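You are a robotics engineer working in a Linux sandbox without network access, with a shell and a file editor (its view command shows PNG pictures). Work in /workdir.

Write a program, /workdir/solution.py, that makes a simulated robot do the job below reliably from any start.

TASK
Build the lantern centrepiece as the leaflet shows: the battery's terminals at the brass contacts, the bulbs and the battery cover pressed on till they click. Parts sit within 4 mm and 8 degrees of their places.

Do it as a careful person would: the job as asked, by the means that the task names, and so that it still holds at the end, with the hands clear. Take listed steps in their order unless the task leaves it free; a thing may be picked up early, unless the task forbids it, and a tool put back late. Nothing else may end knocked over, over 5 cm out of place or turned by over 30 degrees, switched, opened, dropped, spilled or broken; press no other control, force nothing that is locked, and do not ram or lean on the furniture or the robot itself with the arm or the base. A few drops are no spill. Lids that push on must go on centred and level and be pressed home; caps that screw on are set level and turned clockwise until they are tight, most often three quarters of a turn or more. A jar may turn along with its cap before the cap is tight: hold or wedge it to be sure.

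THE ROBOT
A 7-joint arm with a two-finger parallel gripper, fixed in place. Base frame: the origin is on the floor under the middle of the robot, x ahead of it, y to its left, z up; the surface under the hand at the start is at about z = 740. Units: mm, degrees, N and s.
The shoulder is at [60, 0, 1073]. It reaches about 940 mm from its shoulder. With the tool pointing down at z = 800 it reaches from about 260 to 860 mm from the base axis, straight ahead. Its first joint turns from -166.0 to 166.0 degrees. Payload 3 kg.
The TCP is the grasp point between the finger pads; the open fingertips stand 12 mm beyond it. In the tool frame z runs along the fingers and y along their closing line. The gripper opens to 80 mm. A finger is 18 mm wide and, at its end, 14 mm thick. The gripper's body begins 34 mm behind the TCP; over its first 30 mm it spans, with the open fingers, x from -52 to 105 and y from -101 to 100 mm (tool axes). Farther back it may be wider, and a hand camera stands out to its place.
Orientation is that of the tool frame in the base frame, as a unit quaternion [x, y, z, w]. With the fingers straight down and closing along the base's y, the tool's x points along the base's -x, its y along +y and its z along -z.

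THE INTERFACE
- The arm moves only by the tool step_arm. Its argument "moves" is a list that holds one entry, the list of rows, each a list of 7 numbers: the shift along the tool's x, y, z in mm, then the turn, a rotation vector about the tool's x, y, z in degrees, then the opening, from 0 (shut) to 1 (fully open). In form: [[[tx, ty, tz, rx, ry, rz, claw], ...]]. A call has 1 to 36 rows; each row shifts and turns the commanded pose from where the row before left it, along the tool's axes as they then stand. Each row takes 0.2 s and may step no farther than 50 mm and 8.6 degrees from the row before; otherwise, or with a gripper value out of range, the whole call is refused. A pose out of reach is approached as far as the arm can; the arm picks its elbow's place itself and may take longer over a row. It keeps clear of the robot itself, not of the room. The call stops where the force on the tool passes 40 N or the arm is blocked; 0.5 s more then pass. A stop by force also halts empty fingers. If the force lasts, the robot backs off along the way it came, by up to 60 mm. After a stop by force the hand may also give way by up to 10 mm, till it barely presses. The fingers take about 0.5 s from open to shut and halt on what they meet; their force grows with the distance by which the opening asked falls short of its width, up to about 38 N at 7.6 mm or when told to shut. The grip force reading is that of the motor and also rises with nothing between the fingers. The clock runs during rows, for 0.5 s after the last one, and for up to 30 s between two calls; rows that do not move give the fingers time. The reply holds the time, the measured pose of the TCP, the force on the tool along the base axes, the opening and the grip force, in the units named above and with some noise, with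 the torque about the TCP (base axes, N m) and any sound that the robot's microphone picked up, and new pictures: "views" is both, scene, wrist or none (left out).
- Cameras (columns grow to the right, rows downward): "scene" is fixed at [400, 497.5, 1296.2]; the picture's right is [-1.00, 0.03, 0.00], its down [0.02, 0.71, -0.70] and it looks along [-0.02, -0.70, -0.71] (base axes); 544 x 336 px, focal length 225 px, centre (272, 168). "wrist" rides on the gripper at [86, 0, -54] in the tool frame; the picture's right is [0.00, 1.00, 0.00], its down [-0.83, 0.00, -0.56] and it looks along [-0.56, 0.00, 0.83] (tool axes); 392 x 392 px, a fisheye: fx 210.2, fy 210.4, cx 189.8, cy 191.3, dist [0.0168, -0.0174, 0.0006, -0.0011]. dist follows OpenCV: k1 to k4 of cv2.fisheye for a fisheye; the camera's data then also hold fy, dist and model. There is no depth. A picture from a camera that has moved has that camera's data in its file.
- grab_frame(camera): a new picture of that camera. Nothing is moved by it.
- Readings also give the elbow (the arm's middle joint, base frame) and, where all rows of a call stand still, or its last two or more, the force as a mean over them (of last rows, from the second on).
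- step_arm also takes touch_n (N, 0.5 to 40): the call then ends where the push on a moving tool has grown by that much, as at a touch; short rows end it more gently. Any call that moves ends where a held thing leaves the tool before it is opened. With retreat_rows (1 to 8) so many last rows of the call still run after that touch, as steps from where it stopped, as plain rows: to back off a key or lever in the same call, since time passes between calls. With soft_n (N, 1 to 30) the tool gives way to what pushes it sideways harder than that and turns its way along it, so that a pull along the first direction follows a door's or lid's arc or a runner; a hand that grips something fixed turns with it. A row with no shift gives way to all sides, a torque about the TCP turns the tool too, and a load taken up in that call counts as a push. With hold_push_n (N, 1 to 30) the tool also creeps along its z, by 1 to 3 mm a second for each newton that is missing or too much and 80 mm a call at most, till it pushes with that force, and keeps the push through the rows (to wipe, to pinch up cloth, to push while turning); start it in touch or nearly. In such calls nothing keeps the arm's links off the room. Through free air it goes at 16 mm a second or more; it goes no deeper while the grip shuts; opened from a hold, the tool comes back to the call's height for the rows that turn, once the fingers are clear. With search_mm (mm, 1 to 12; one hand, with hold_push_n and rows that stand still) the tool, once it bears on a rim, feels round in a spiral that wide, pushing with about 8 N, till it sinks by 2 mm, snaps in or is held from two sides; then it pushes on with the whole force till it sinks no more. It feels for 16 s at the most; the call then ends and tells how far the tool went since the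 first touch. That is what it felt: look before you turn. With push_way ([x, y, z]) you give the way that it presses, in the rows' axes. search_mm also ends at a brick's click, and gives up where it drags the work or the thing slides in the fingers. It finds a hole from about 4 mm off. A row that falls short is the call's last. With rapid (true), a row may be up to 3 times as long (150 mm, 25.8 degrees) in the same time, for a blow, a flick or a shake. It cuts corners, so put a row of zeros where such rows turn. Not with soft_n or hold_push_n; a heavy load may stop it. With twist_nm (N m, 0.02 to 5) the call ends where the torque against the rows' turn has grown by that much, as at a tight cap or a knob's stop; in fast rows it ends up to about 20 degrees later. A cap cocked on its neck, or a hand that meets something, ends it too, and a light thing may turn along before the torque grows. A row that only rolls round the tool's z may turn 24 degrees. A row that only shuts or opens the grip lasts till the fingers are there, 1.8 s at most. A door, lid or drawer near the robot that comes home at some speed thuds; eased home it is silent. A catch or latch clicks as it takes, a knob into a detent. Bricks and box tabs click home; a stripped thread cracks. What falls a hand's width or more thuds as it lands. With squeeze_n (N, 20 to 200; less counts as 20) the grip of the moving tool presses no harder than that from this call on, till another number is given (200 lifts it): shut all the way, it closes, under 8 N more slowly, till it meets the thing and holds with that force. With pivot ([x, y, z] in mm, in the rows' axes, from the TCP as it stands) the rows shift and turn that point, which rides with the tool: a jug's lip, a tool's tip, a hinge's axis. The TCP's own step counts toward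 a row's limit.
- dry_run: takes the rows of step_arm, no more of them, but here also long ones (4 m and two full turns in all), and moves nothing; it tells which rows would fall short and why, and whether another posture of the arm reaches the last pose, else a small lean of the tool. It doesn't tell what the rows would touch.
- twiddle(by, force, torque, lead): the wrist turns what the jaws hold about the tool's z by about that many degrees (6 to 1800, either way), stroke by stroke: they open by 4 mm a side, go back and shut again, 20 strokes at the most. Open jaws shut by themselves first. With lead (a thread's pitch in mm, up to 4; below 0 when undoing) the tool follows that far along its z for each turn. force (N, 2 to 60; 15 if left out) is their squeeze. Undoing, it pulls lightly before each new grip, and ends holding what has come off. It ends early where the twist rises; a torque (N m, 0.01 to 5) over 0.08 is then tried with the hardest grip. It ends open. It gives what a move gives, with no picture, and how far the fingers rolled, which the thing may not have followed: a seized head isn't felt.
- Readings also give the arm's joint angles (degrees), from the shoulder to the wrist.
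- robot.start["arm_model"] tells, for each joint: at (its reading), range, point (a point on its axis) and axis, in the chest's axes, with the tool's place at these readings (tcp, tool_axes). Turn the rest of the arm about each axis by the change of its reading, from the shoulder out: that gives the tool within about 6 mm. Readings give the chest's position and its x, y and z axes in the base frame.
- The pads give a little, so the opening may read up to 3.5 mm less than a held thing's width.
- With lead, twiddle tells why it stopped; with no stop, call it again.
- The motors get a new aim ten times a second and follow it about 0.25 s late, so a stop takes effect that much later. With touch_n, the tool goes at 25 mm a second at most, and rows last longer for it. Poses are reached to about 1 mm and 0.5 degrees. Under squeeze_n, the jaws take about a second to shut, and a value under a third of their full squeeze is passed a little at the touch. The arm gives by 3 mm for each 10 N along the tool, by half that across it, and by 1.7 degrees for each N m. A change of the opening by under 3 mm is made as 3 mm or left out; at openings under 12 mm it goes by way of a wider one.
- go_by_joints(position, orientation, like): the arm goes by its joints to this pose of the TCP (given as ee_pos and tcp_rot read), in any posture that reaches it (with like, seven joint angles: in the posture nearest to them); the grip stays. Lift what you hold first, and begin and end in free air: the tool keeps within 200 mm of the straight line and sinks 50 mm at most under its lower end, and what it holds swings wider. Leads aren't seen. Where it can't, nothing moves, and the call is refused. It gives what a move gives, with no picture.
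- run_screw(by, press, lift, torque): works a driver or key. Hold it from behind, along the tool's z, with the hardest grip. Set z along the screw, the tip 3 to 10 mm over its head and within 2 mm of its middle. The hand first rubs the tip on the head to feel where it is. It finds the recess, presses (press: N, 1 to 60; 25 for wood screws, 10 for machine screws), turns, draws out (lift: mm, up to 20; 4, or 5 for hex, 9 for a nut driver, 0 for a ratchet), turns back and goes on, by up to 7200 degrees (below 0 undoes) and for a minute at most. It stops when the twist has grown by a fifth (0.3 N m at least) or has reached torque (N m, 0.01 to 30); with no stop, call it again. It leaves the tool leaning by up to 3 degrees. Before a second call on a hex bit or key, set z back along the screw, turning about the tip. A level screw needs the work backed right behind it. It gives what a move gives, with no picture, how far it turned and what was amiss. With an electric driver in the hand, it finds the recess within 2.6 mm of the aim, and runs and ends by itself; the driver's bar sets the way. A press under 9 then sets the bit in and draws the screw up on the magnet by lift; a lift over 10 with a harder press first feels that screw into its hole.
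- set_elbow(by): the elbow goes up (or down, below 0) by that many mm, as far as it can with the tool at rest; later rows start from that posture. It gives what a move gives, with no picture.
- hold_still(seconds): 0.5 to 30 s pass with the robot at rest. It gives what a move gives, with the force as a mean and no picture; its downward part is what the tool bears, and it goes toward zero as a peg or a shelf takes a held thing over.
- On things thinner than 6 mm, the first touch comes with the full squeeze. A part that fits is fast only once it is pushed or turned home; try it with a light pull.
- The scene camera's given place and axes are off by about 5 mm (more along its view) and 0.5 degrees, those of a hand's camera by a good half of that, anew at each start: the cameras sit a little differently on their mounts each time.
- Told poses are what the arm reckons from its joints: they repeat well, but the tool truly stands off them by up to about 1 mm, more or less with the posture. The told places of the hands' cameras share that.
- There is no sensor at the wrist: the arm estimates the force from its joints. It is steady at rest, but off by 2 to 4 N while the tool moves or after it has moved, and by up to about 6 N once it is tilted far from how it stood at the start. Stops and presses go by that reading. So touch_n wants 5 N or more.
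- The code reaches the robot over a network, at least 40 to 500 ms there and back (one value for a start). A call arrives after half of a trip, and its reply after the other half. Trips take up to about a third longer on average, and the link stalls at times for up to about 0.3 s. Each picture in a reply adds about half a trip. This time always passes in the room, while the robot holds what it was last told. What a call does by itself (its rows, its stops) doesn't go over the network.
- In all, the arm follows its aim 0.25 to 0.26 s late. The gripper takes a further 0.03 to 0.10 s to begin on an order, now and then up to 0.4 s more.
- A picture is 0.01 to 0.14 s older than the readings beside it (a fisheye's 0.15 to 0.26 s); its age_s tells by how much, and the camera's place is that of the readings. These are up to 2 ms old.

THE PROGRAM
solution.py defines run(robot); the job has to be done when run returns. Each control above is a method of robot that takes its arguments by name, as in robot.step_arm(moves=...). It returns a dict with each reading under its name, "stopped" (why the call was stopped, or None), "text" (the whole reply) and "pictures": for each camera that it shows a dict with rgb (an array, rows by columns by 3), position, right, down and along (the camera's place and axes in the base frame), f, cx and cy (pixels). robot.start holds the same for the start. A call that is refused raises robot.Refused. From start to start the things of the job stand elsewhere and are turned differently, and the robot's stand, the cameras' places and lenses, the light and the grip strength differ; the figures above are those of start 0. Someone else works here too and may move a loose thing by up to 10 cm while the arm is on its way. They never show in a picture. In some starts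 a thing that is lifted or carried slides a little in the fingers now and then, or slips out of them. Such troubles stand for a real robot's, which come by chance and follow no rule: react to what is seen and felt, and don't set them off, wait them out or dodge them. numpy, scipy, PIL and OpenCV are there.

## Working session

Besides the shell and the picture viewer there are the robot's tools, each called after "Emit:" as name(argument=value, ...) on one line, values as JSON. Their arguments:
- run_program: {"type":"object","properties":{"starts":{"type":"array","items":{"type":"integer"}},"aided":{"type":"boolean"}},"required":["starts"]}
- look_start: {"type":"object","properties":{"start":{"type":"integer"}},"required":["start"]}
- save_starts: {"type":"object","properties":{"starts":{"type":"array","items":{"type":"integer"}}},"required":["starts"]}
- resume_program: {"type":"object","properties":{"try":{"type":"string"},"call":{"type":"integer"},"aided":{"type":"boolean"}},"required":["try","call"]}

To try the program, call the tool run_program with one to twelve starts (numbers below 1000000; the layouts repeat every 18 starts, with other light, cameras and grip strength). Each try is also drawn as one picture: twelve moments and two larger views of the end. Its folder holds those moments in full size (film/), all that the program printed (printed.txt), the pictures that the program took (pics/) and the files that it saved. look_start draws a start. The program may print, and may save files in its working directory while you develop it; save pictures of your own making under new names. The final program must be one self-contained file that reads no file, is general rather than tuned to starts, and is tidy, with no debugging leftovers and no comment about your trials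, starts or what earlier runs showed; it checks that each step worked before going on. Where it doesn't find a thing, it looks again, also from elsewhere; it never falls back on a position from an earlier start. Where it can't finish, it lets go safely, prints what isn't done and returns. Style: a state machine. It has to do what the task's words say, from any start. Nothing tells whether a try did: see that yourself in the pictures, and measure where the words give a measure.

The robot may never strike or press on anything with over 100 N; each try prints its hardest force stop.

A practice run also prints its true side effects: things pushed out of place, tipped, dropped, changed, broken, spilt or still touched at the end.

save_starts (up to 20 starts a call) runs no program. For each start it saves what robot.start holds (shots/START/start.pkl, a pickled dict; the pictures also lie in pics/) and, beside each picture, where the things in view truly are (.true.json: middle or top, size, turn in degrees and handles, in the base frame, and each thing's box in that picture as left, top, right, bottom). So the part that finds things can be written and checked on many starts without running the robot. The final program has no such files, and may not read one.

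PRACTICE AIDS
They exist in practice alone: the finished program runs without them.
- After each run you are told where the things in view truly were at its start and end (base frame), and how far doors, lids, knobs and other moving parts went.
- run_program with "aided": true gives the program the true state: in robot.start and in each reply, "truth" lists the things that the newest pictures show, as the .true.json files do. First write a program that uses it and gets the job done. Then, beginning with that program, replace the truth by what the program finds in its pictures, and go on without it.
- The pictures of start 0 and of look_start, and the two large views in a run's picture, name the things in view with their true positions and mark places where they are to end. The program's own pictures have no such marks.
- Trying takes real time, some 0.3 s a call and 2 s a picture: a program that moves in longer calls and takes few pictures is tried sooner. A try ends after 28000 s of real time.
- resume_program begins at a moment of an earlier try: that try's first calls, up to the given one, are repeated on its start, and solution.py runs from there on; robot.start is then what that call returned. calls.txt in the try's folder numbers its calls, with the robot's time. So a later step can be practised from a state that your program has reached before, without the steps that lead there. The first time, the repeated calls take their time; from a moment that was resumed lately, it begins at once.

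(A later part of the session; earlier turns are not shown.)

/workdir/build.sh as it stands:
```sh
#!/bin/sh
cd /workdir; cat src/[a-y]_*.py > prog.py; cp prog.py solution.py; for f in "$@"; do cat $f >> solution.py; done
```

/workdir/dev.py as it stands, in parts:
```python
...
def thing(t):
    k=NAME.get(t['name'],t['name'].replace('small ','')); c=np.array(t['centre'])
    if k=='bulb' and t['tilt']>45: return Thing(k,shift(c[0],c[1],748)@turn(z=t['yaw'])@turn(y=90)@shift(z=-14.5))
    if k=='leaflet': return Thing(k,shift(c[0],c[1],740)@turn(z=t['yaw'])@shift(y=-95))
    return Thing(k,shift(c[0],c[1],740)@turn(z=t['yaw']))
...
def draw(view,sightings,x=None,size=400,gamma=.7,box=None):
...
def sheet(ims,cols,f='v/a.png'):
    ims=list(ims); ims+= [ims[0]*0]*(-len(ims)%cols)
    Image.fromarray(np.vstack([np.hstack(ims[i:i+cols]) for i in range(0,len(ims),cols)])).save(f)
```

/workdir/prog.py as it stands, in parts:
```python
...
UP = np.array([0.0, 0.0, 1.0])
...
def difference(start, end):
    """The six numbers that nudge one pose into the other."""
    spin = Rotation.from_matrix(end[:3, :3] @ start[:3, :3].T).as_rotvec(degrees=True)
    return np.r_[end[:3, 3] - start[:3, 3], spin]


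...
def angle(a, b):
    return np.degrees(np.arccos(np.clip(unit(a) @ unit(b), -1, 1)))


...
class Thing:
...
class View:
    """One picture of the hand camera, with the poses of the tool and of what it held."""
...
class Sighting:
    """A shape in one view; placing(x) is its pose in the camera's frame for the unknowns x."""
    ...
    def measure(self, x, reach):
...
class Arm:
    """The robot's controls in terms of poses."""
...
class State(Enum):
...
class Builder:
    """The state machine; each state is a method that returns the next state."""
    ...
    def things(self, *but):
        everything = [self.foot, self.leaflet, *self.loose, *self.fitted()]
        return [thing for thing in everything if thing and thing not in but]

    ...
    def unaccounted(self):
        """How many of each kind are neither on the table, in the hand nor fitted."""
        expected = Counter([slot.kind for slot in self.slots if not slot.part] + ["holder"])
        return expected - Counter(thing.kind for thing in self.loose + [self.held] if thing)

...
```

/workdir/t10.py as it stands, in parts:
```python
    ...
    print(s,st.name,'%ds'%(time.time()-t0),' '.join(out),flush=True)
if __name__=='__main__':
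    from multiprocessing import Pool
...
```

```bash
cd /workdir && cat > tail.py <<'E'


# ======== development logging ========
import pickle as _pk, time as _tm, traceback as _tb, builtins as _bi
_LOG=[]; _TXT=[]; _T=[0.0]; _N=[0]; _B=[None]
def _say(*a): _TXT.append('%6.1f '%_T[0]+' '.join(str(x) for x in a))
def _f(v,n=1): return '['+' '.join('%.*f'%(n,x) for x in np.ravel(v))+']'
def print(*a):
    _say('>>',*a)
    if not str(a[0]).endswith('fitted'): _bi.print('%d'%_T[0],*a)
_read=Arm.read
def _r(self,reply):
    _read(self,reply); _T[0]=reply['time_s']; _N[0]+=1
    h=[l for l in reply.get('text','').splitlines() if l.startswith('heard') or 'reach' in l]
    if self.stopped or h: _say('   !',self.stopped,h,_f(self.pose[:3,3]),'F',_f(self.force),'gap',self.gap)
    _LOG.append(('arm',_T[0],self.pose.copy(),self.force.copy(),self.gap,self.joints.copy(),self.stopped))
Arm.read=_r
_vi=View.__init__; _V=[]
def _v(self,*a,**k):
    _vi(self,*a,**k); self.idx=len(_V); _V.append(self); self.t=_T[0]
View.__init__=_v
_loc=locate
def locate(thing,views,spread,others=(),*a,**k):
    pose,s=_loc(thing,views,spread,others,*a,**k)
    import sys; who=sys._getframe(1).f_code.co_name
    if who not in('trust',):
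        _say('   loc',who,thing.kind,[v.idx for v in views],_f(difference(thing.pose,pose),2),'sup',_f(s,2))
        _LOG.append(('loc',_T[0],who,thing.kind,thing.pose.copy(),pose,[v.idx for v in views],s,[(o.kind,o.pose.copy()) for o in others]))
    return pose,s
_lih=locate_in_hand
def locate_in_hand(held,views,*a,**k):
    pose,s=_lih(held,views,*a,**k)
    _say('   hold',held.kind,[v.idx for v in views],_f(difference(held.pose,pose),2),'sup %.2f'%s,'gap',views[-1].gap)
    _LOG.append(('hold',_T[0],held.kind,held.pose.copy(),pose,[v.idx for v in views],s))
    return pose,s
def _wrap(name):
    f=getattr(Builder,name)
    def g(self):
        _say(name.upper(),'call',_N[0],self.slot.kind if self.slot else ''); c=_tm.process_time(); r=f(self)
        if name=='choose' and r is State.APPROACH:
            p=self.plan; _say('   plan',p.part.kind,_f(p.part.centre,0),'cost %.0f'%p.cost,'tilt %.0f'%(angle(p.stance.tool[:3,2],-UP)*np.sign(p.stance.tool[2,0])),'aside' if p.aside else '')
        if name in('calibrate','search'):
            _say('   map',' '.join('%s%s'%(t.kind,_f(t.centre,0)) for t in self.things()),'missing',dict(self.unaccounted()))
        _LOG.append(('state',_T[0],name,[(t.kind,t.pose.copy()) for t in self.things()],self.held and (self.held.kind,self.held.pose.copy())))
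        if _tm.process_time()-c>3: _say('   cpu %.0f'%(_tm.process_time()-c))
        return r
    setattr(Builder,name,g)
for _s in State:
    if _s is not State.DONE: _wrap(_s.name.lower())
def run(robot):
    b=Builder(robot)
    try: b.run()
    except Exception:
        _say(_tb.format_exc()); _bi.print(_tb.format_exc()[-700:])
    finally:
        open('log.txt','w').write('\n'.join(_TXT)+'\n')
        _pk.dump(dict(log=_LOG,mount=b.mount,table=b.table,white=b.white,views=[dict(v.__dict__,image=v.image.astype(np.uint8),held=v.held and (v.held.kind,v.held.pose)) for v in _V]),open('log.pkl','wb'))
E
./build.sh tail.py; python3 -c "import solution"
```

```text
(no output)
```

Emit:
run_program(starts=[0])

```text
start 0: the program ran to its end; ended at 1166 s after 759 calls; force stops 0; side effects: none; picture: runs/010_start0/film.png
truly, at the start (base frame, mm): oak centrepiece foot middle [552.0, -107.0, 754.0], turned 22.0 degrees; short stem middle [471.0, 43.0, 769.0], turned 165.0 degrees; small white lantern middle [668.0, -479.0, 763.0], turned 95.0 degrees; medium stem middle [548.0, 126.0, 781.0], turned 84.0 degrees; small yellow lantern middle [527.0, -299.0, 763.0], turned 146.0 degrees; long stem middle [806.0, 295.0, 794.0], turned -37.0 degrees; small red lantern middle [615.0, -321.0, 763.0], turned 90.0 degrees; medium stem middle [540.0, 247.0, 781.0], turned -90.0 degrees; small yellow lantern middle [786.0, -304.0, 763.0], turned 155.0 degrees; short stem middle [475.0, 159.0, 769.0], turned -131.0 degrees; small white lantern middle [491.0, -442.0, 763.0], turned -42.0 degrees; block battery middle [775.0, -148.0, 748.0], turned -107.0 degrees; lantern bulb middle [631.0, 60.0, 748.0], turned 38.0 degrees; lantern bulb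 middle [598.0, 290.0, 748.0], turned 164.0 degrees; lantern bulb middle [450.0, 366.0, 748.0], turned 177.0 degrees; lantern bulb middle [663.0, 267.0, 748.0], turned -72.0 degrees
truly, at the end (base frame, mm): oak centrepiece foot middle [552.0, -109.0, 754.0], turned 22.0 degrees; small white lantern middle [672.0, -28.0, 821.0], turned 143.0 degrees; medium stem middle [606.0, -55.0, 789.0], turned 69.0 degrees; small yellow lantern middle [477.0, -108.0, 846.0], turned 167.0 degrees; long stem middle [541.0, -81.0, 802.0], turned -92.0 degrees; small red lantern middle [541.0, -81.0, 871.0], turned 111.0 degrees; medium stem middle [476.0, -108.0, 789.0], turned -129.0 degrees; small yellow lantern middle [606.0, -56.0, 846.0], turned 175.0 degrees; short stem middle [671.0, -29.0, 777.0], turned -110.0 degrees; small white lantern middle [412.0, -134.0, 821.0], turned -18.0 degrees; battery cover middle [561.0, -130.0, 776.0], turned -158.0 degrees; leaflet middle [922.0, -36.0, 873.0], turned -88.0 degrees; stem holder middle [720.0, 260.0, 750.0], turned -90.0 degrees
514 long stem put aside
780 bulb put aside
876 bulb put aside
1165 The centrepiece is built.
```

View /workdir/runs/010_start0/film.png

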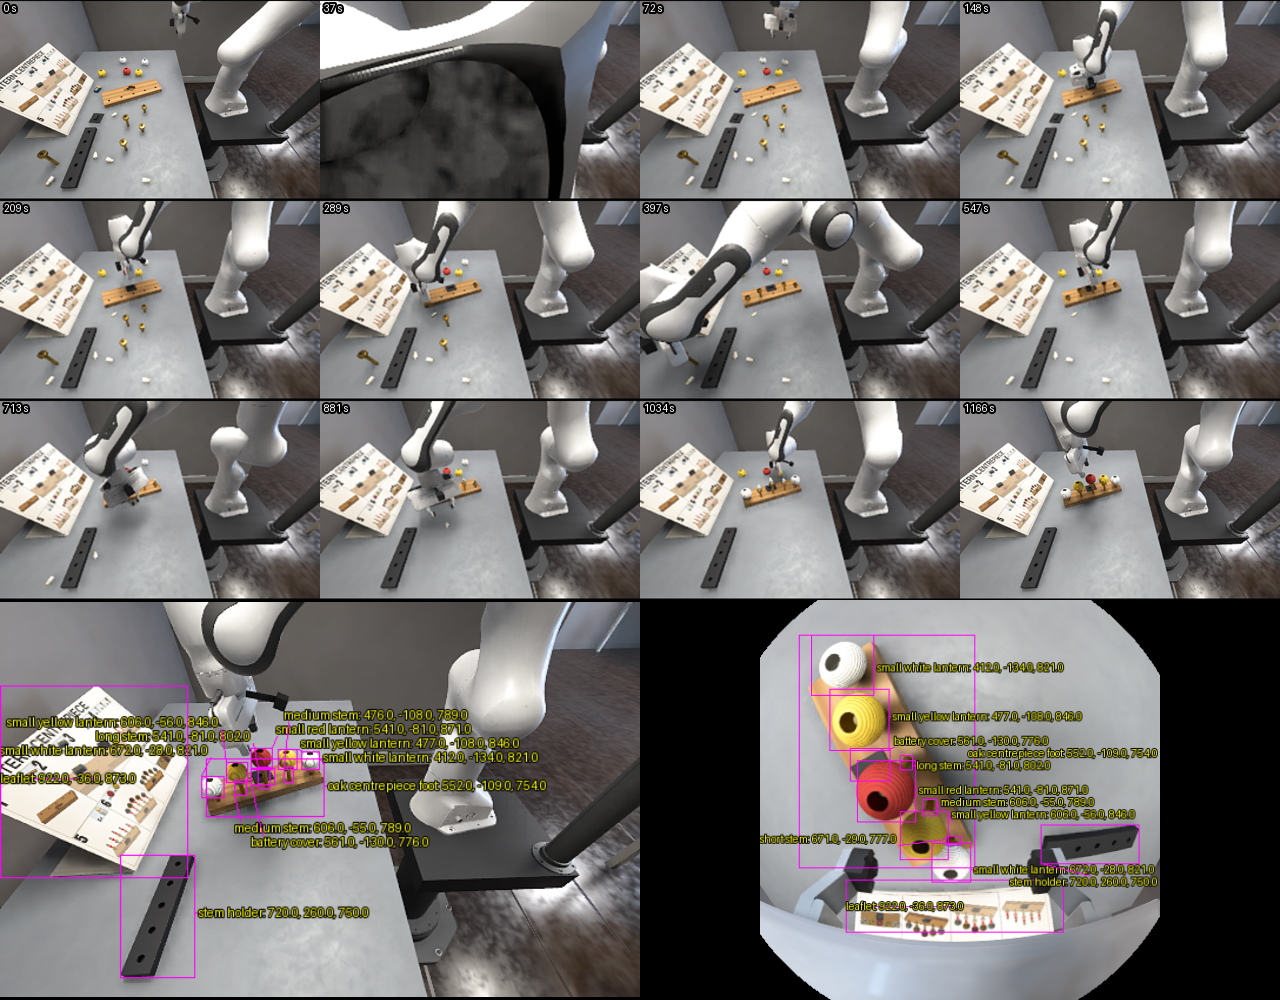

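```bash
cd /workdir && ls runs/010_start0; cut -c1-190 runs/010_start0/log.txt | grep -v "APPROACH\|GRASP\|CARRY\|RELEASE" | head -230
```

```text
calls.txt
film
film.png
log.pkl
log.txt
pics
printed.txt
solution.py
   0.0 SURVEY call 1 
  67.2    loc find_leaflet leaflet [1, 2, 3, 4, 5, 8, 9, 10, 11, 12, 13, 14] [-2.10 -0.65 2.05 0.00 0.00 0.25] sup [0.40 0.79 0.95 0.68 0.02 0.00 0.53 0.94 0.95 0.93 0.64 0.59]
  67.2 CALIBRATE call 36 
  90.8    map foot[552 -107 753] leaflet[918 -37 875] yellow lantern[528 -299 762] yellow lantern[786 -303 763] white lantern[491 -442 762] red lantern[615 -321 762] white lantern[669 -479 7
  90.8    cpu 22
  90.8 CHOOSE call 45 
  90.8    plan battery [776 -147 747] cost 4 tilt -0 
 119.5    loc approach yellow lantern [21] [-0.75 0.95 -0.40 0.00 -0.00 0.51] sup [0.84]
 119.5    loc approach battery [21] [-0.28 0.04 -0.11 -0.00 -0.00 -0.93] sup [0.86]
 123.0    loc approach battery [21, 22] [-0.01 0.07 0.33 -0.00 -0.00 -0.05] sup [0.84 0.79]
 134.8    hold battery [23] [-0.72 -0.05 -0.28 0.02 -0.99 0.02] sup 0.72 gap 47.1
 140.8    hold battery [24] [0.10 0.08 0.07 -0.15 1.22 0.00] sup 0.83 gap 47.1
 140.8    loc carry foot [24] [-0.15 0.45 -0.14 -0.00 0.00 -0.04] sup [0.82]
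 140.8 INSERT call 58 battery
 144.5    hold battery [25] [0.11 -0.05 0.02 -0.18 0.00 0.13] sup 0.65 gap 47.1
 144.5    loc measure_slot foot [25] [-0.54 0.83 -0.06 -0.00 0.00 -0.03] sup [0.71]
 155.1    loc release battery [26] [0.00 0.00 0.00 0.00 0.00 0.00] sup [0.00]
 156.9 >> battery fitted
 156.9 CHOOSE call 68 battery
 156.9    plan cover [717 75 749] cost 0 tilt 0 
 160.8    loc approach cover [27] [-0.16 -0.09 0.23 -0.00 0.00 0.25] sup [0.66]
 160.8    loc approach bulb [27] [-1.37 3.08 0.12 -0.00 -0.00 -0.92] sup [0.83]
 160.8    loc approach bulb [27] [-0.95 0.64 -0.52 -0.00 0.00 -2.47] sup [0.75]
 164.3    loc approach cover [27, 28] [-0.15 -0.02 0.59 -0.00 0.00 -0.20] sup [0.65 0.66]
 176.4    hold cover [29] [-0.17 -0.02 -0.90 0.01 0.23 -0.02] sup 0.84 gap 13.3
 180.6    hold cover [30] [0.15 -0.04 -0.05 -0.03 0.31 -0.03] sup 0.70 gap 13.3
 180.6    loc carry foot [30] [0.96 -1.26 0.39 0.00 -0.00 0.05] sup [0.95]
 180.6 INSERT call 81 cover
 184.0    hold cover [31] [0.16 -0.01 -0.09 -0.00 0.22 -0.04] sup 0.67 gap 13.3
 184.0    loc measure_slot foot [31] [-0.20 -0.09 -0.10 0.00 -0.00 -0.01] sup [0.93]
 190.2    ! stopped in row 6: the force on the tool changed by as much as was asked; the commanded pose now lies on the row's line, as far along as the tool got [] [561.1 -128.3 785.7] F [-1
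 196.8    ! None ['heard: snap'] [561.0 -128.2 784.5] F [-3.2 1.0 13.8] gap 13.3
 204.9    loc release cover [32] [-0.04 -0.16 0.37 -0.00 -0.00 0.00] sup [0.58]
 206.8 >> cover fitted
 206.8 CHOOSE call 99 cover
 206.8    plan short stem [471 43 768] cost 3 tilt 15 
 212.3    loc approach medium stem [33] [1.25 2.43 -0.37 -0.00 -0.00 -3.32] sup [0.90]
 212.3    loc approach short stem [33] [-0.21 0.21 -0.28 0.00 -0.00 -1.61] sup [0.86]
 212.3    loc approach short stem [33] [0.36 0.08 -0.41 -0.00 -0.00 -0.70] sup [0.68]
 212.3    loc approach bulb [33] [1.11 -0.69 -0.02 -0.00 0.00 -0.81] sup [0.69]
 215.8    loc approach short stem [33, 34] [0.03 0.01 -0.53 -0.00 -0.00 -1.13] sup [0.68 0.76]
 227.8    hold short stem [35] [0.35 -0.04 -0.14 -0.00 0.22 0.01] sup 0.86 gap 26.6
 231.7    hold short stem [36] [0.20 -0.17 -0.12 0.10 -0.07 0.02] sup 0.58 gap 26.6
 231.7    loc carry foot [36] [0.61 -1.62 -0.37 -0.00 -0.00 -0.57] sup [0.67]
 231.7 INSERT call 113 short stem
 235.1    hold short stem [37] [0.16 -0.02 -0.06 -0.01 0.10 -0.00] sup 0.63 gap 26.6
 235.1    loc measure_slot foot [37] [-0.18 0.35 -0.16 0.00 -0.00 0.08] sup [0.71]
 240.9    ! stopped in row 4: the force on the tool changed by as much as was asked; the commanded pose now lies on the row's line, as far along as the tool got [] [411.5 -130.7 809.8] F [0.
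 248.7    ! stopped in row 17: the force on the tool changed by as much as was asked; the commanded pose now lies on the row's line, as far along as the tool got [] [412.0 -131.4 791.4] F [-
 253.3    loc release short stem [38] [0.71 -0.27 -1.36 -0.00 -0.00 -0.00] sup [0.64]
 255.1 >> short stem fitted
 255.1 CHOOSE call 127 short stem
 255.1    plan short stem [475 160 768] cost 0 tilt -0 
 260.9    loc approach bulb [39] [0.03 1.71 -0.10 -0.00 0.00 0.22] sup [0.79]
 260.9    loc approach medium stem [39] [1.32 -0.50 -0.87 0.00 -0.00 4.25] sup [0.86]
 260.9    loc approach short stem [39] [0.06 -0.34 -0.59 -0.00 -0.00 -3.44] sup [0.81]
 265.2    loc approach short stem [39, 40] [-0.25 0.03 -0.06 -0.00 -0.00 1.16] sup [0.80 0.75]
 277.2    hold short stem [41] [-1.06 0.32 -0.44 -0.39 -0.83 -0.00] sup 0.80 gap 26.6
 282.6    hold short stem [42] [-0.34 0.06 0.14 -0.19 -0.27 0.00] sup 0.81 gap 26.6
 282.6    loc carry foot [42] [-0.60 1.49 0.32 -0.00 -0.00 0.40] sup [0.95]
 282.6 INSERT call 142 short stem
 286.0    hold short stem [43] [0.27 0.05 -0.00 -0.04 0.24 0.00] sup 0.76 gap 26.6
 286.0    loc measure_slot foot [43] [0.08 -0.15 -0.07 0.00 0.00 0.05] sup [0.91]
 294.1    ! stopped in row 16: the force on the tool changed by as much as was asked; the commanded pose now lies on the row's line, as far along as the tool got [] [671.6 -27.3 791.8] F [0.
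 298.3    loc release short stem [44] [0.28 -0.22 -0.07 0.00 -0.00 0.00] sup [0.73]
 300.3 >> short stem fitted
 300.3 CHOOSE call 152 short stem
 300.3    plan medium stem [540 248 780] cost 1 tilt -0 
 305.7    loc approach holder [45] [1.73 0.23 -0.45 0.00 0.00 -0.25] sup [0.88]
 305.7    loc approach bulb [45] [-0.56 0.62 0.07 -0.00 -0.00 2.11] sup [0.91]
 305.7    loc approach bulb [45] [-1.16 1.28 -0.19 0.00 0.00 2.37] sup [0.70]
 305.7    loc approach bulb [45] [0.90 -0.02 -0.16 0.00 -0.00 -1.26] sup [0.87]
 305.7    loc approach medium stem [45] [0.33 0.04 -0.18 0.00 -0.00 -0.93] sup [0.87]
 305.7    loc approach medium stem [45] [-0.07 0.12 -0.58 0.00 -0.00 0.01] sup [0.85]
 305.7    loc approach bulb [45] [1.56 -0.26 -0.14 -0.00 0.00 0.74] sup [0.87]
 309.2    loc approach medium stem [45, 46] [-0.17 -0.03 0.16 0.00 -0.00 -0.32] sup [0.81 0.78]
 321.3    hold medium stem [47] [0.01 -0.09 -0.60 0.05 0.00 0.01] sup 0.80 gap 26.6
 327.1    hold medium stem [48] [0.33 -0.12 -0.25 0.06 0.08 0.01] sup 0.86 gap 26.6
 327.1    loc carry foot [48] [0.06 -0.00 0.17 0.00 -0.00 -0.03] sup [0.95]
 327.1 INSERT call 167 medium stem
 330.5    hold medium stem [49] [0.43 0.08 -0.13 -0.09 0.21 0.01] sup 0.83 gap 26.6
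 330.5    loc measure_slot foot [49] [-0.01 -0.09 -0.01 0.00 0.00 0.00] sup [0.95]
 338.8    ! stopped in row 17: the force on the tool changed by as much as was asked; the commanded pose now lies on the row's line, as far along as the tool got [] [476.2 -104.9 816.4] F [-
 343.3    loc release medium stem [50] [-0.20 0.18 0.04 0.00 -0.00 0.00] sup [0.74]
 345.2 >> medium stem fitted
 345.2 CHOOSE call 177 medium stem
 345.2    plan medium stem [548 126 780] cost 0 tilt -0 
 350.9    loc approach bulb [51] [0.31 2.69 0.03 -0.00 0.00 3.09] sup [0.72]
 350.9    loc approach bulb [51] [1.34 1.01 -0.03 -0.00 -0.00 -0.87] sup [0.83]
 350.9    loc approach medium stem [51] [0.16 -0.09 -0.52 0.00 -0.00 1.57] sup [0.88]
 350.9    loc approach bulb [51] [0.63 -0.38 -0.09 -0.00 0.00 -1.22] sup [0.81]
 355.2    loc approach medium stem [51, 52] [0.13 -0.07 -0.36 0.00 -0.00 2.01] sup [0.87 0.83]
 367.3    hold medium stem [53] [-0.10 0.06 0.04 -0.13 -0.10 -0.00] sup 0.85 gap 26.6
 370.9    hold medium stem [54] [-0.09 0.08 0.09 -0.08 0.12 -0.00] sup 0.72 gap 26.6
 370.9    loc carry foot [54] [0.33 0.06 -0.14 0.00 0.00 -0.01] sup [0.94]
 370.9 INSERT call 191 medium stem
 374.3    hold medium stem [55] [0.58 -0.10 -0.06 0.07 0.34 0.00] sup 0.76 gap 26.6
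 374.3    loc measure_slot foot [55] [0.02 0.24 -0.00 0.00 0.00 0.09] sup [0.91]
 382.7    ! stopped in row 17: the force on the tool changed by as much as was asked; the commanded pose now lies on the row's line, as far along as the tool got [] [606.2 -52.5 817.2] F [0.
 387.2    loc release medium stem [56] [0.44 0.14 -0.31 -0.00 -0.00 -0.00] sup [0.73]
 389.2 >> medium stem fitted
 389.2 CHOOSE call 201 medium stem
 389.2    plan long stem [807 295 792] cost 3 tilt -15 
 395.0    loc approach bulb [57] [-0.21 -0.44 0.02 -0.00 0.00 -0.18] sup [0.82]
 395.0    loc approach long stem [57] [0.08 -0.15 -0.53 0.00 -0.00 0.14] sup [0.79]
 398.5    loc approach long stem [57, 58] [-0.12 -0.01 0.30 -0.00 -0.00 0.28] sup [0.74 0.85]
 410.5    hold long stem [59] [-0.77 0.79 -1.02 -0.48 -0.23 0.13] sup 0.85 gap 26.6
 417.2    hold long stem [60] [0.21 0.19 -0.09 -0.13 0.10 0.04] sup 0.88 gap 26.6
 417.2    loc carry foot [60] [2.74 -2.46 -3.23 0.00 -0.00 -0.16] sup [0.61]
 417.2 INSERT call 216 long stem
 420.9    hold long stem [61] [0.57 0.07 -0.23 -0.05 0.27 0.01] sup 0.82 gap 26.6
 420.9    loc measure_slot foot [61] [0.84 -0.73 -1.06 0.00 -0.00 0.15] sup [0.75]
 426.6    ! stopped in row 4: the force on the tool changed by as much as was asked; the commanded pose now lies on the row's line, as far along as the tool got [] [546.3 -81.9 861.2] F [-1.
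 433.4    ! stopped in row 13: the force on the tool changed by as much as was asked; the commanded pose now lies on the row's line, as far along as the tool got [] [543.9 -81.3 841.4] F [-1
 440.9    ! stopped in row 13: the force on the tool changed by as much as was asked; the commanded pose now lies on the row's line, as far along as the tool got [] [544.3 -82.6 841.3] F [-0
 448.7    ! stopped in row 13: the force on the tool changed by as much as was asked; the commanded pose now lies on the row's line, as far along as the tool got [] [546.3 -81.7 841.4] F [-4
 456.3    ! stopped in row 13: the force on the tool changed by as much as was asked; the commanded pose now lies on the row's line, as far along as the tool got [] [545.3 -81.3 841.4] F [-2
 463.7    ! stopped in row 13: the force on the tool changed by as much as was asked; the commanded pose now lies on the row's line, as far along as the tool got [] [544.2 -82.2 841.3] F [0.
 469.5    ! stopped in row 3: the force on the tool changed by as much as was asked; the commanded pose now lies on the row's line, as far along as the tool got [] [546.1 -84.4 861.1] F [0.1
 475.9    ! stopped in row 11: the force on the tool changed by as much as was asked; the commanded pose now lies on the row's line, as far along as the tool got [] [546.5 -82.5 844.9] F [-0
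 483.3    ! stopped in row 12: the force on the tool changed by as much as was asked; the commanded pose now lies on the row's line, as far along as the tool got [] [545.9 -80.6 843.5] F [-2
 491.1    ! stopped in row 14: the force on the tool changed by as much as was asked; the commanded pose now lies on the row's line, as far along as the tool got [] [544.4 -80.3 841.3] F [1.
 498.9    ! stopped in row 14: the force on the tool changed by as much as was asked; the commanded pose now lies on the row's line, as far along as the tool got [] [543.6 -80.7 841.4] F [-1
 500.2 PUT_ASIDE call 263 long stem
 509.5    ! stopped in row 12: the force on the tool changed by as much as was asked; the commanded pose now lies on the row's line, as far along as the tool got [] [528.4 188.6 833.3] F [-1
 514.2 >> long stem put aside
 514.2 CHOOSE call 271 long stem
 514.2    plan long stem [528 189 793] cost 0 tilt -0 
 519.4    loc approach holder [62] [2.03 0.31 -0.54 -0.00 0.00 -0.02] sup [0.87]
 519.4    loc approach bulb [62] [0.72 1.64 -0.06 0.00 -0.00 2.26] sup [0.74]
 519.4    loc approach bulb [62] [-0.94 0.85 -0.09 0.00 -0.00 -0.46] sup [0.78]
 519.4    loc approach bulb [62] [0.70 0.53 -0.10 0.00 -0.00 2.67] sup [0.78]
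 519.4    loc approach bulb [62] [1.23 -0.69 -0.07 -0.00 0.00 -0.06] sup [0.79]
 519.4    loc approach long stem [62] [-1.89 -2.10 -0.58 0.00 -0.00 -2.47] sup [0.88]
 522.9    loc approach long stem [62, 63] [-0.14 -0.03 -0.22 0.00 -0.00 -1.23] sup [0.87 0.83]
 535.1    hold long stem [64] [-0.03 -0.28 -0.28 0.07 -0.12 -0.00] sup 0.85 gap 26.6
 539.8    hold long stem [65] [0.23 -0.03 -0.07 0.04 0.10 0.01] sup 0.78 gap 26.6
 539.8    loc carry foot [65] [-3.79 1.17 3.61 -0.00 0.00 0.28] sup [0.93]
 539.8 INSERT call 285 long stem
 544.0    hold long stem [66] [0.50 0.04 -0.10 0.02 0.29 0.00] sup 0.84 gap 26.6
 544.0    loc measure_slot foot [66] [0.09 -0.01 0.49 -0.00 0.00 0.03] sup [0.96]
 552.8    ! stopped in row 18: the force on the tool changed by as much as was asked; the commanded pose now lies on the row's line, as far along as the tool got [] [541.6 -81.0 841.4] F [0.
 557.3    loc release long stem [67] [-0.37 -0.17 0.07 -0.00 -0.00 0.00] sup [0.84]
 559.1 >> long stem fitted
 559.1 CHOOSE call 295 long stem
 559.1    plan bulb [599 290 747] cost 4 tilt 37 
 566.7    loc approach holder [68] [0.39 -0.83 -0.56 -0.00 0.00 0.15] sup [0.91]
 566.7    loc approach bulb [68] [-0.86 -0.29 -0.36 0.00 0.00 -0.26] sup [0.86]
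 566.7    loc approach bulb [68] [-0.24 -1.13 -0.30 -0.00 -0.00 -0.16] sup [0.90]
 566.7    loc approach bulb [68] [-0.65 -0.57 -0.13 -0.00 0.00 -1.36] sup [0.74]
 570.9    loc approach bulb [68, 69] [-0.07 -0.01 -0.32 0.00 0.00 -0.75] sup [0.84 0.79]
 582.7    hold bulb [70] [0.27 0.21 -0.03 -0.07 0.30 -0.05] sup 0.81 gap 14.8
 593.1    hold bulb [71] [0.20 -0.15 -0.43 0.01 0.39 0.09] sup 0.65 gap 14.8
 593.1    loc carry foot [71] [0.24 0.59 0.25 -0.00 -0.00 0.14] sup [0.94]
 593.1 INSERT call 313 bulb
 596.6    hold bulb [72] [0.35 -0.04 -0.26 -0.01 0.48 0.05] sup 0.66 gap 14.8
 596.6    loc measure_slot foot [72] [0.72 0.14 0.04 -0.00 0.00 0.04] sup [0.89]
 596.6    loc measure_slot short stem [71, 72] [-0.85 0.45 0.07 -0.06 -0.51 -0.00] sup [0.82 0.69]
 603.2    ! stopped in row 8: the force on the tool changed by as much as was asked; the commanded pose now lies on the row's line, as far along as the tool got [] [407.9 -140.2 815.5] F [-0
 607.0    ! None ['heard: snap'] [408.0 -140.1 814.0] F [-1.7 -0.8 13.2] gap 14.8
 613.8    loc release bulb [73] [-2.06 -5.42 0.57 0.00 0.00 -0.00] sup [0.73]
 615.7 >> bulb fitted
 615.7 CHOOSE call 328 bulb
 615.7    plan bulb [630 60 747] cost 5 tilt 45 
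 627.4    loc approach bulb [74] [0.32 0.34 -0.35 0.00 -0.00 -2.58] sup [0.85]
 630.8    loc approach bulb [74, 75] [0.25 0.01 -0.16 0.00 -0.00 0.64] sup [0.82 0.94]
 642.9    hold bulb [76] [0.38 0.13 0.44 0.02 -0.01 -0.10] sup 0.66 gap 14.8
 650.2    hold bulb [77] [-0.16 -0.23 -0.06 0.05 -0.12 0.07] sup 0.63 gap 14.8
 650.2    loc carry foot [77] [-1.97 -0.69 -0.81 -0.00 0.00 0.15] sup [0.82]
 650.2 INSERT call 345 bulb
 653.7    hold bulb [78] [-0.13 -0.11 0.12 0.03 -0.12 0.02] sup 0.65 gap 14.8
 653.7    loc measure_slot foot [78] [0.13 -0.41 0.52 -0.00 0.00 -0.31] sup [0.70]
 653.7    loc measure_slot short stem [77, 78] [-0.08 0.03 0.37 -0.25 0.31 0.00] sup [0.79 0.80]
 660.3    ! stopped in row 9: the force on the tool changed by as much as was asked; the commanded pose now lies on the row's line, as far along as the tool got [] [676.4 -33.8 816.4] F [0.3
 665.4    ! None ['heard: snap'] [676.0 -33.0 814.6] F [0.0 -0.9 14.0] gap 14.8
 673.2    loc release bulb [79] [3.05 -2.08 0.82 0.00 -0.00 0.00] sup [0.65]
 675.0 >> bulb fitted
 675.0 CHOOSE call 362 bulb
 675.0    plan bulb [451 366 748] cost 5 tilt 37 
 688.0    loc approach bulb [80] [-1.01 -0.05 -0.38 0.00 -0.00 0.11] sup [0.77]
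 691.5    loc approach bulb [80, 81] [-0.12 -0.17 -0.44 -0.00 0.00 -0.47] sup [0.75 0.78]
 703.5    hold bulb [82] [0.42 0.04 0.29 0.02 0.26 -0.07] sup 0.78 gap 14.8
 721.3    hold bulb [83] [0.26 0.04 -0.29 -0.03 0.33 0.03] sup 0.66 gap 14.8
 721.3    loc carry foot [83] [0.58 0.21 0.36 0.00 0.00 0.21] sup [0.88]
 721.3 INSERT call 385 bulb
 724.8    hold bulb [84] [0.28 0.00 -0.23 -0.01 0.38 0.02] sup 0.71 gap 14.8
 724.8    loc measure_slot foot [84] [0.22 0.09 -0.04 0.00 -0.00 -0.04] sup [0.94]
 724.8    loc measure_slot medium stem [83, 84] [-0.50 0.38 0.06 -0.40 -0.16 0.00] sup [0.84 0.65]
 731.2    ! stopped in row 7: the force on the tool changed by as much as was asked; the commanded pose now lies on the row's line, as far along as the tool got [] [476.5 -113.3 840.5] F [-1
 735.0    ! None ['heard: snap'] [476.8 -112.6 839.1] F [-2.3 -2.6 14.5] gap 14.8
 741.1    loc release bulb [85] [0.83 -5.76 0.39 0.00 0.00 0.00] sup [0.71]
 742.9 >> bulb fitted
 742.9 CHOOSE call 399 bulb
 742.9    plan bulb [663 268 747] cost 12 tilt -0 aside
 753.2    loc approach holder [86] [0.95 -0.27 -0.32 0.00 0.00 0.09] sup [0.88]
 753.2    loc approach bulb [86] [0.11 -0.75 0.25 0.00 -0.00 -0.05] sup [0.91]
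 753.2    loc approach bulb [86] [0.41 0.24 -0.02 -0.00 0.00 -2.24] sup [0.67]
 756.6    loc approach bulb [86, 87] [-0.48 -0.38 0.28 -0.00 -0.00 0.25] sup [0.85 0.79]
 768.5    hold bulb [88] [0.30 -0.12 -0.11 -0.00 0.07 0.02] sup 0.70 gap 28.3
 768.5 PUT_ASIDE call 413 bulb
 775.6    ! stopped in row 9: the force on the tool changed by as much as was asked; the commanded pose now lies on the row's line, as far along as the tool got [] [550.4 122.1 753.2] F [-0.
 780.3 >> bulb put aside
 780.3 CHOOSE call 419 bulb
 780.3    plan bulb [550 122 747] cost 4 tilt 37 
 785.7    loc approach bulb [89] [-1.34 -1.83 -0.30 -0.00 -0.00 0.68] sup [0.87]
 789.2    loc approach bulb [89, 90] [-0.20 -0.05 -0.23 -0.00 -0.00 0.84] sup [0.87 0.76]
 801.1    hold bulb [91] [0.58 -0.04 0.07 0.01 0.41 0.02] sup 0.66 gap 14.5
 812.1    hold bulb [92] [0.09 0.01 -0.39 -0.03 0.27 0.04] sup 0.58 gap 14.4
 812.1    loc carry foot [92] [-0.29 -0.25 0.07 -0.00 0.00 -0.06] sup [0.97]
 812.1 INSERT call 435 bulb
 815.7    hold bulb [93] [0.36 0.04 -0.28 -0.03 0.34 0.03] sup 0.62 gap 14.4
 815.7    loc measure_slot foot [93] [0.01 -0.25 -0.21 -0.00 0.00 -0.04] sup [0.96]
 815.7    loc measure_slot medium stem [92, 93] [0.31 0.39 0.55 -0.23 0.06 -0.00] sup [0.83 0.80]
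 822.6    ! stopped in row 10: the force on the tool changed by as much as was asked; the commanded pose now lies on the row's line, as far along as the tool got [] [611.3 -60.7 840.9] F [1.
 827.8    ! None ['heard: snap'] [610.7 -59.6 839.1] F [0.2 -1.5 15.6] gap 14.4
 836.5    loc release bulb [94] [1.86 -2.93 0.18 0.00 -0.00 0.00] sup [0.79]
 838.4 >> bulb fitted
 838.4 CHOOSE call 453 bulb
 838.4    plan bulb [799 355 748] cost 14 tilt 15 aside
 847.6    loc approach holder [95] [-1.50 -0.76 -0.03 -0.00 -0.00 0.18] sup [0.91]
 847.6    loc approach bulb [95] [-0.01 1.14 0.25 0.00 -0.00 -3.53] sup [0.87]
 851.1    loc approach bulb [95, 96] [0.18 -0.01 0.66 0.00 -0.00 -0.04] sup [0.88 0.73]
 863.1    hold bulb [97] [0.30 -0.06 0.11 -0.06 0.06 0.06] sup 0.76 gap 28.3
 863.1 PUT_ASIDE call 467 bulb
 872.4    ! stopped in row 11: the force on the tool changed by as much as was asked; the commanded pose now lies on the row's line, as far along as the tool got [] [550.4 122.6 754.1] F [-1
 876.9 >> bulb put aside
 876.9 CHOOSE call 473 bulb
 876.9    plan bulb [550 122 747] cost 4 tilt 37 
 882.1    loc approach bulb [98] [2.37 1.11 -0.16 -0.00 -0.00 -0.32] sup [0.89]
 885.6    loc approach bulb [98, 99] [0.09 -0.11 0.10 0.00 0.00 0.28] sup [0.88 0.73]
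```

```bash
cd /workdir && cat > lv.py <<'E'
"""python3 lv.py RUN view-indices... : draws the logged fits in those views"""
from dev import *
def load(run):
    D=pickle.load(open(glob.glob('runs/%s*'%run)[0]+'/log.pkl','rb')); V=[]
    for d in D['views']:
        v=View.__new__(View); v.__dict__.update(d); v.image=v.image.astype(np.float32); v.held=v.held and Thing(*v.held); V.append(v)
    D['V']=V; return D
def fits(D,i):
    v=D['V'][i]
    for e in D['log']:
        if e[0]=='loc' and e[6][-1]==i: yield e[2],Thing(e[3],e[5]),[Thing(*o) for o in e[8]]+([v.held] if v.held else [])
        if e[0]=='hold' and e[5][-1]==i: yield 'hold',Thing(e[2],v.tool@e[4]),[]
def picture(D,i,size=500,box=None,only=None):
    v=D['V'][i]; b=inv(v.camera); S=[]
    for who,t,oth in fits(D,i):
        if only and only not in t.kind: continue
        s=Sighting(v,t.shape,lambda x,t=t:b@t.pose,oth); s.measure(None,1.5); S.append(s)
    if not S: im=cv2.resize(v.image,(size,size)).astype(np.uint8)
    else: im=draw(v,S,size=size,box=box)
    cv2.putText(im,str(i),(4,16),0,.55,(255,255,0),2); return im
if __name__=='__main__':
    D=load(sys.argv[1]); A=sys.argv[2:]; ims=[]
    for a in A:
        a=a.split(':'); ims.append(picture(D,int(a[0]),500 if len(A)<=6 else 380,box=None if len(a)>1 else (196,196,196),only=a[1] if len(a)>1 else None))
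    sheet(ims,3 if len(A)<=6 else 4)
E
python3 lv.py 010 60 61 73 79 85 94; cut -c1-150 runs/010_start0/log.txt | grep -v "APPROACH\|GRASP\|CARRY\|RELEASE\|loc approach" | tail -62
```

```text
 931.9    plan white lantern [491 -442 762] cost 10 tilt 0 
 953.9    hold white lantern [106] [-0.07 -0.02 -0.60 0.02 -0.09 -0.01] sup 0.75 gap 51.0
 958.3    hold white lantern [107] [0.30 0.05 -0.11 -0.07 -0.03 -0.00] sup 0.78 gap 51.0
 958.3    loc carry foot [107] [1.20 0.35 0.12 -0.00 0.00 -0.30] sup [0.97]
 958.3 INSERT call 518 white lantern
 961.8    hold white lantern [108] [0.15 0.04 -0.09 -0.02 -0.01 -0.01] sup 0.79 gap 51.0
 961.8    loc measure_slot foot [108] [-0.09 -0.01 -0.03 0.00 -0.00 0.02] sup [0.95]
 961.8    loc measure_slot short stem [107, 108] [0.00 -0.26 -0.15 0.34 -0.26 0.00] sup [0.76 0.69]
 971.1    ! stopped in row 21: the force on the tool changed by as much as was asked; the commanded pose now lies on the row's line, as far along as t
 975.6    loc release white lantern [109] [-0.50 -0.29 0.69 -0.00 0.00 0.00] sup [0.71]
 977.5 >> white lantern fitted
 977.5 CHOOSE call 528 white lantern
 977.5    plan white lantern [669 -479 762] cost 6 tilt 0 
 997.3    hold white lantern [112] [0.08 -0.05 -0.40 0.06 -0.12 -0.01] sup 0.68 gap 49.6
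1002.6    hold white lantern [113] [-0.41 0.06 -0.12 -0.13 -0.57 0.01] sup 0.76 gap 49.6
1002.6    loc carry foot [113] [-0.67 0.04 -0.17 -0.00 0.00 0.08] sup [0.96]
1002.6 INSERT call 540 white lantern
1006.0    hold white lantern [114] [-0.19 0.07 -0.03 -0.12 -0.30 0.01] sup 0.74 gap 49.6
1006.0    loc measure_slot foot [114] [0.29 -0.17 -0.27 -0.00 0.00 0.02] sup [0.97]
1006.0    loc measure_slot short stem [113, 114] [0.14 0.01 -0.16 -0.15 -0.07 -0.00] sup [0.89 0.72]
1016.6    ! stopped in row 23: the force on the tool changed by as much as was asked; the commanded pose now lies on the row's line, as far along as t
1021.1    loc release white lantern [115] [0.62 -0.10 0.42 -0.00 0.00 0.00] sup [0.73]
1022.9 >> white lantern fitted
1022.9 CHOOSE call 550 white lantern
1022.9    plan yellow lantern [528 -299 762] cost 6 tilt 0 
1042.3    hold yellow lantern [118] [-0.05 -0.01 -0.63 0.11 0.71 -0.01] sup 0.64 gap 49.4
1046.9    hold yellow lantern [119] [-0.05 -0.05 0.03 0.06 0.11 0.00] sup 0.56 gap 49.4
1046.9    loc carry foot [119] [-0.37 -0.07 0.39 -0.00 0.00 0.06] sup [0.95]
1046.9 INSERT call 562 yellow lantern
1050.3    hold yellow lantern [120] [0.18 -0.08 0.11 0.05 0.34 0.00] sup 0.70 gap 49.4
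1050.3    loc measure_slot foot [120] [0.20 0.03 -0.02 -0.00 0.00 -0.07] sup [0.96]
1050.3    loc measure_slot medium stem [119, 120] [0.06 -0.19 -0.13 0.08 0.09 0.00] sup [0.79 0.88]
1060.4    ! stopped in row 22: the force on the tool changed by as much as was asked; the commanded pose now lies on the row's line, as far along as t
1064.9    loc release yellow lantern [121] [1.64 0.25 -1.35 -0.00 0.00 0.00] sup [0.70]
1066.9 >> yellow lantern fitted
1066.9 CHOOSE call 572 yellow lantern
1066.9    plan yellow lantern [786 -303 763] cost 8 tilt 0 
1086.4    hold yellow lantern [124] [0.05 -0.06 0.43 0.03 -0.50 0.00] sup 0.74 gap 51.1
1091.6    hold yellow lantern [125] [-0.34 0.09 0.17 0.08 -0.20 -0.00] sup 0.70 gap 51.1
1091.6    loc carry foot [125] [0.16 0.13 0.12 -0.00 0.00 0.04] sup [0.95]
1091.6 INSERT call 584 yellow lantern
1095.3    hold yellow lantern [126] [-0.00 -0.04 0.13 -0.07 0.29 -0.00] sup 0.68 gap 51.1
1095.3    loc measure_slot foot [126] [-0.02 -0.14 -0.21 -0.00 0.00 0.06] sup [0.94]
1095.3    loc measure_slot medium stem [125, 126] [0.29 -0.40 -0.07 0.05 -0.21 -0.00] sup [0.72 0.77]
1104.7    ! stopped in row 22: the force on the tool changed by as much as was asked; the commanded pose now lies on the row's line, as far along as t
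1109.3    loc release yellow lantern [127] [0.10 -0.67 0.30 0.00 -0.00 -0.00] sup [0.73]
1111.2 >> yellow lantern fitted
1111.2 CHOOSE call 594 yellow lantern
1111.2    plan red lantern [615 -321 762] cost 5 tilt -0 
1129.4    hold red lantern [130] [0.03 -0.13 -0.44 -0.12 0.42 -0.01] sup 0.74 gap 51.1
1134.1    hold red lantern [131] [-0.40 0.11 0.17 -0.18 0.06 -0.00] sup 0.71 gap 51.1
1134.1    loc carry foot [131] [0.23 0.39 -0.06 0.00 -0.00 -0.07] sup [0.95]
1134.1 INSERT call 606 red lantern
1137.6    hold red lantern [132] [0.15 -0.02 0.11 -0.02 0.30 0.00] sup 0.62 gap 51.1
1137.6    loc measure_slot foot [132] [0.00 -0.00 -0.02 0.00 -0.00 0.02] sup [0.97]
1137.6    loc measure_slot long stem [131, 132] [-0.14 0.02 -0.05 0.32 -0.01 -0.00] sup [0.85 0.87]
1147.5    ! stopped in row 23: the force on the tool changed by as much as was asked; the commanded pose now lies on the row's line, as far along as t
1152.0    loc release red lantern [133] [0.33 0.83 -0.56 0.00 0.00 -0.00] sup [0.68]
1153.8 >> red lantern fitted
1153.8 CHOOSE call 616 red lantern
1153.8 INSPECT call 616 
1165.3 >> The centrepiece is built.
```

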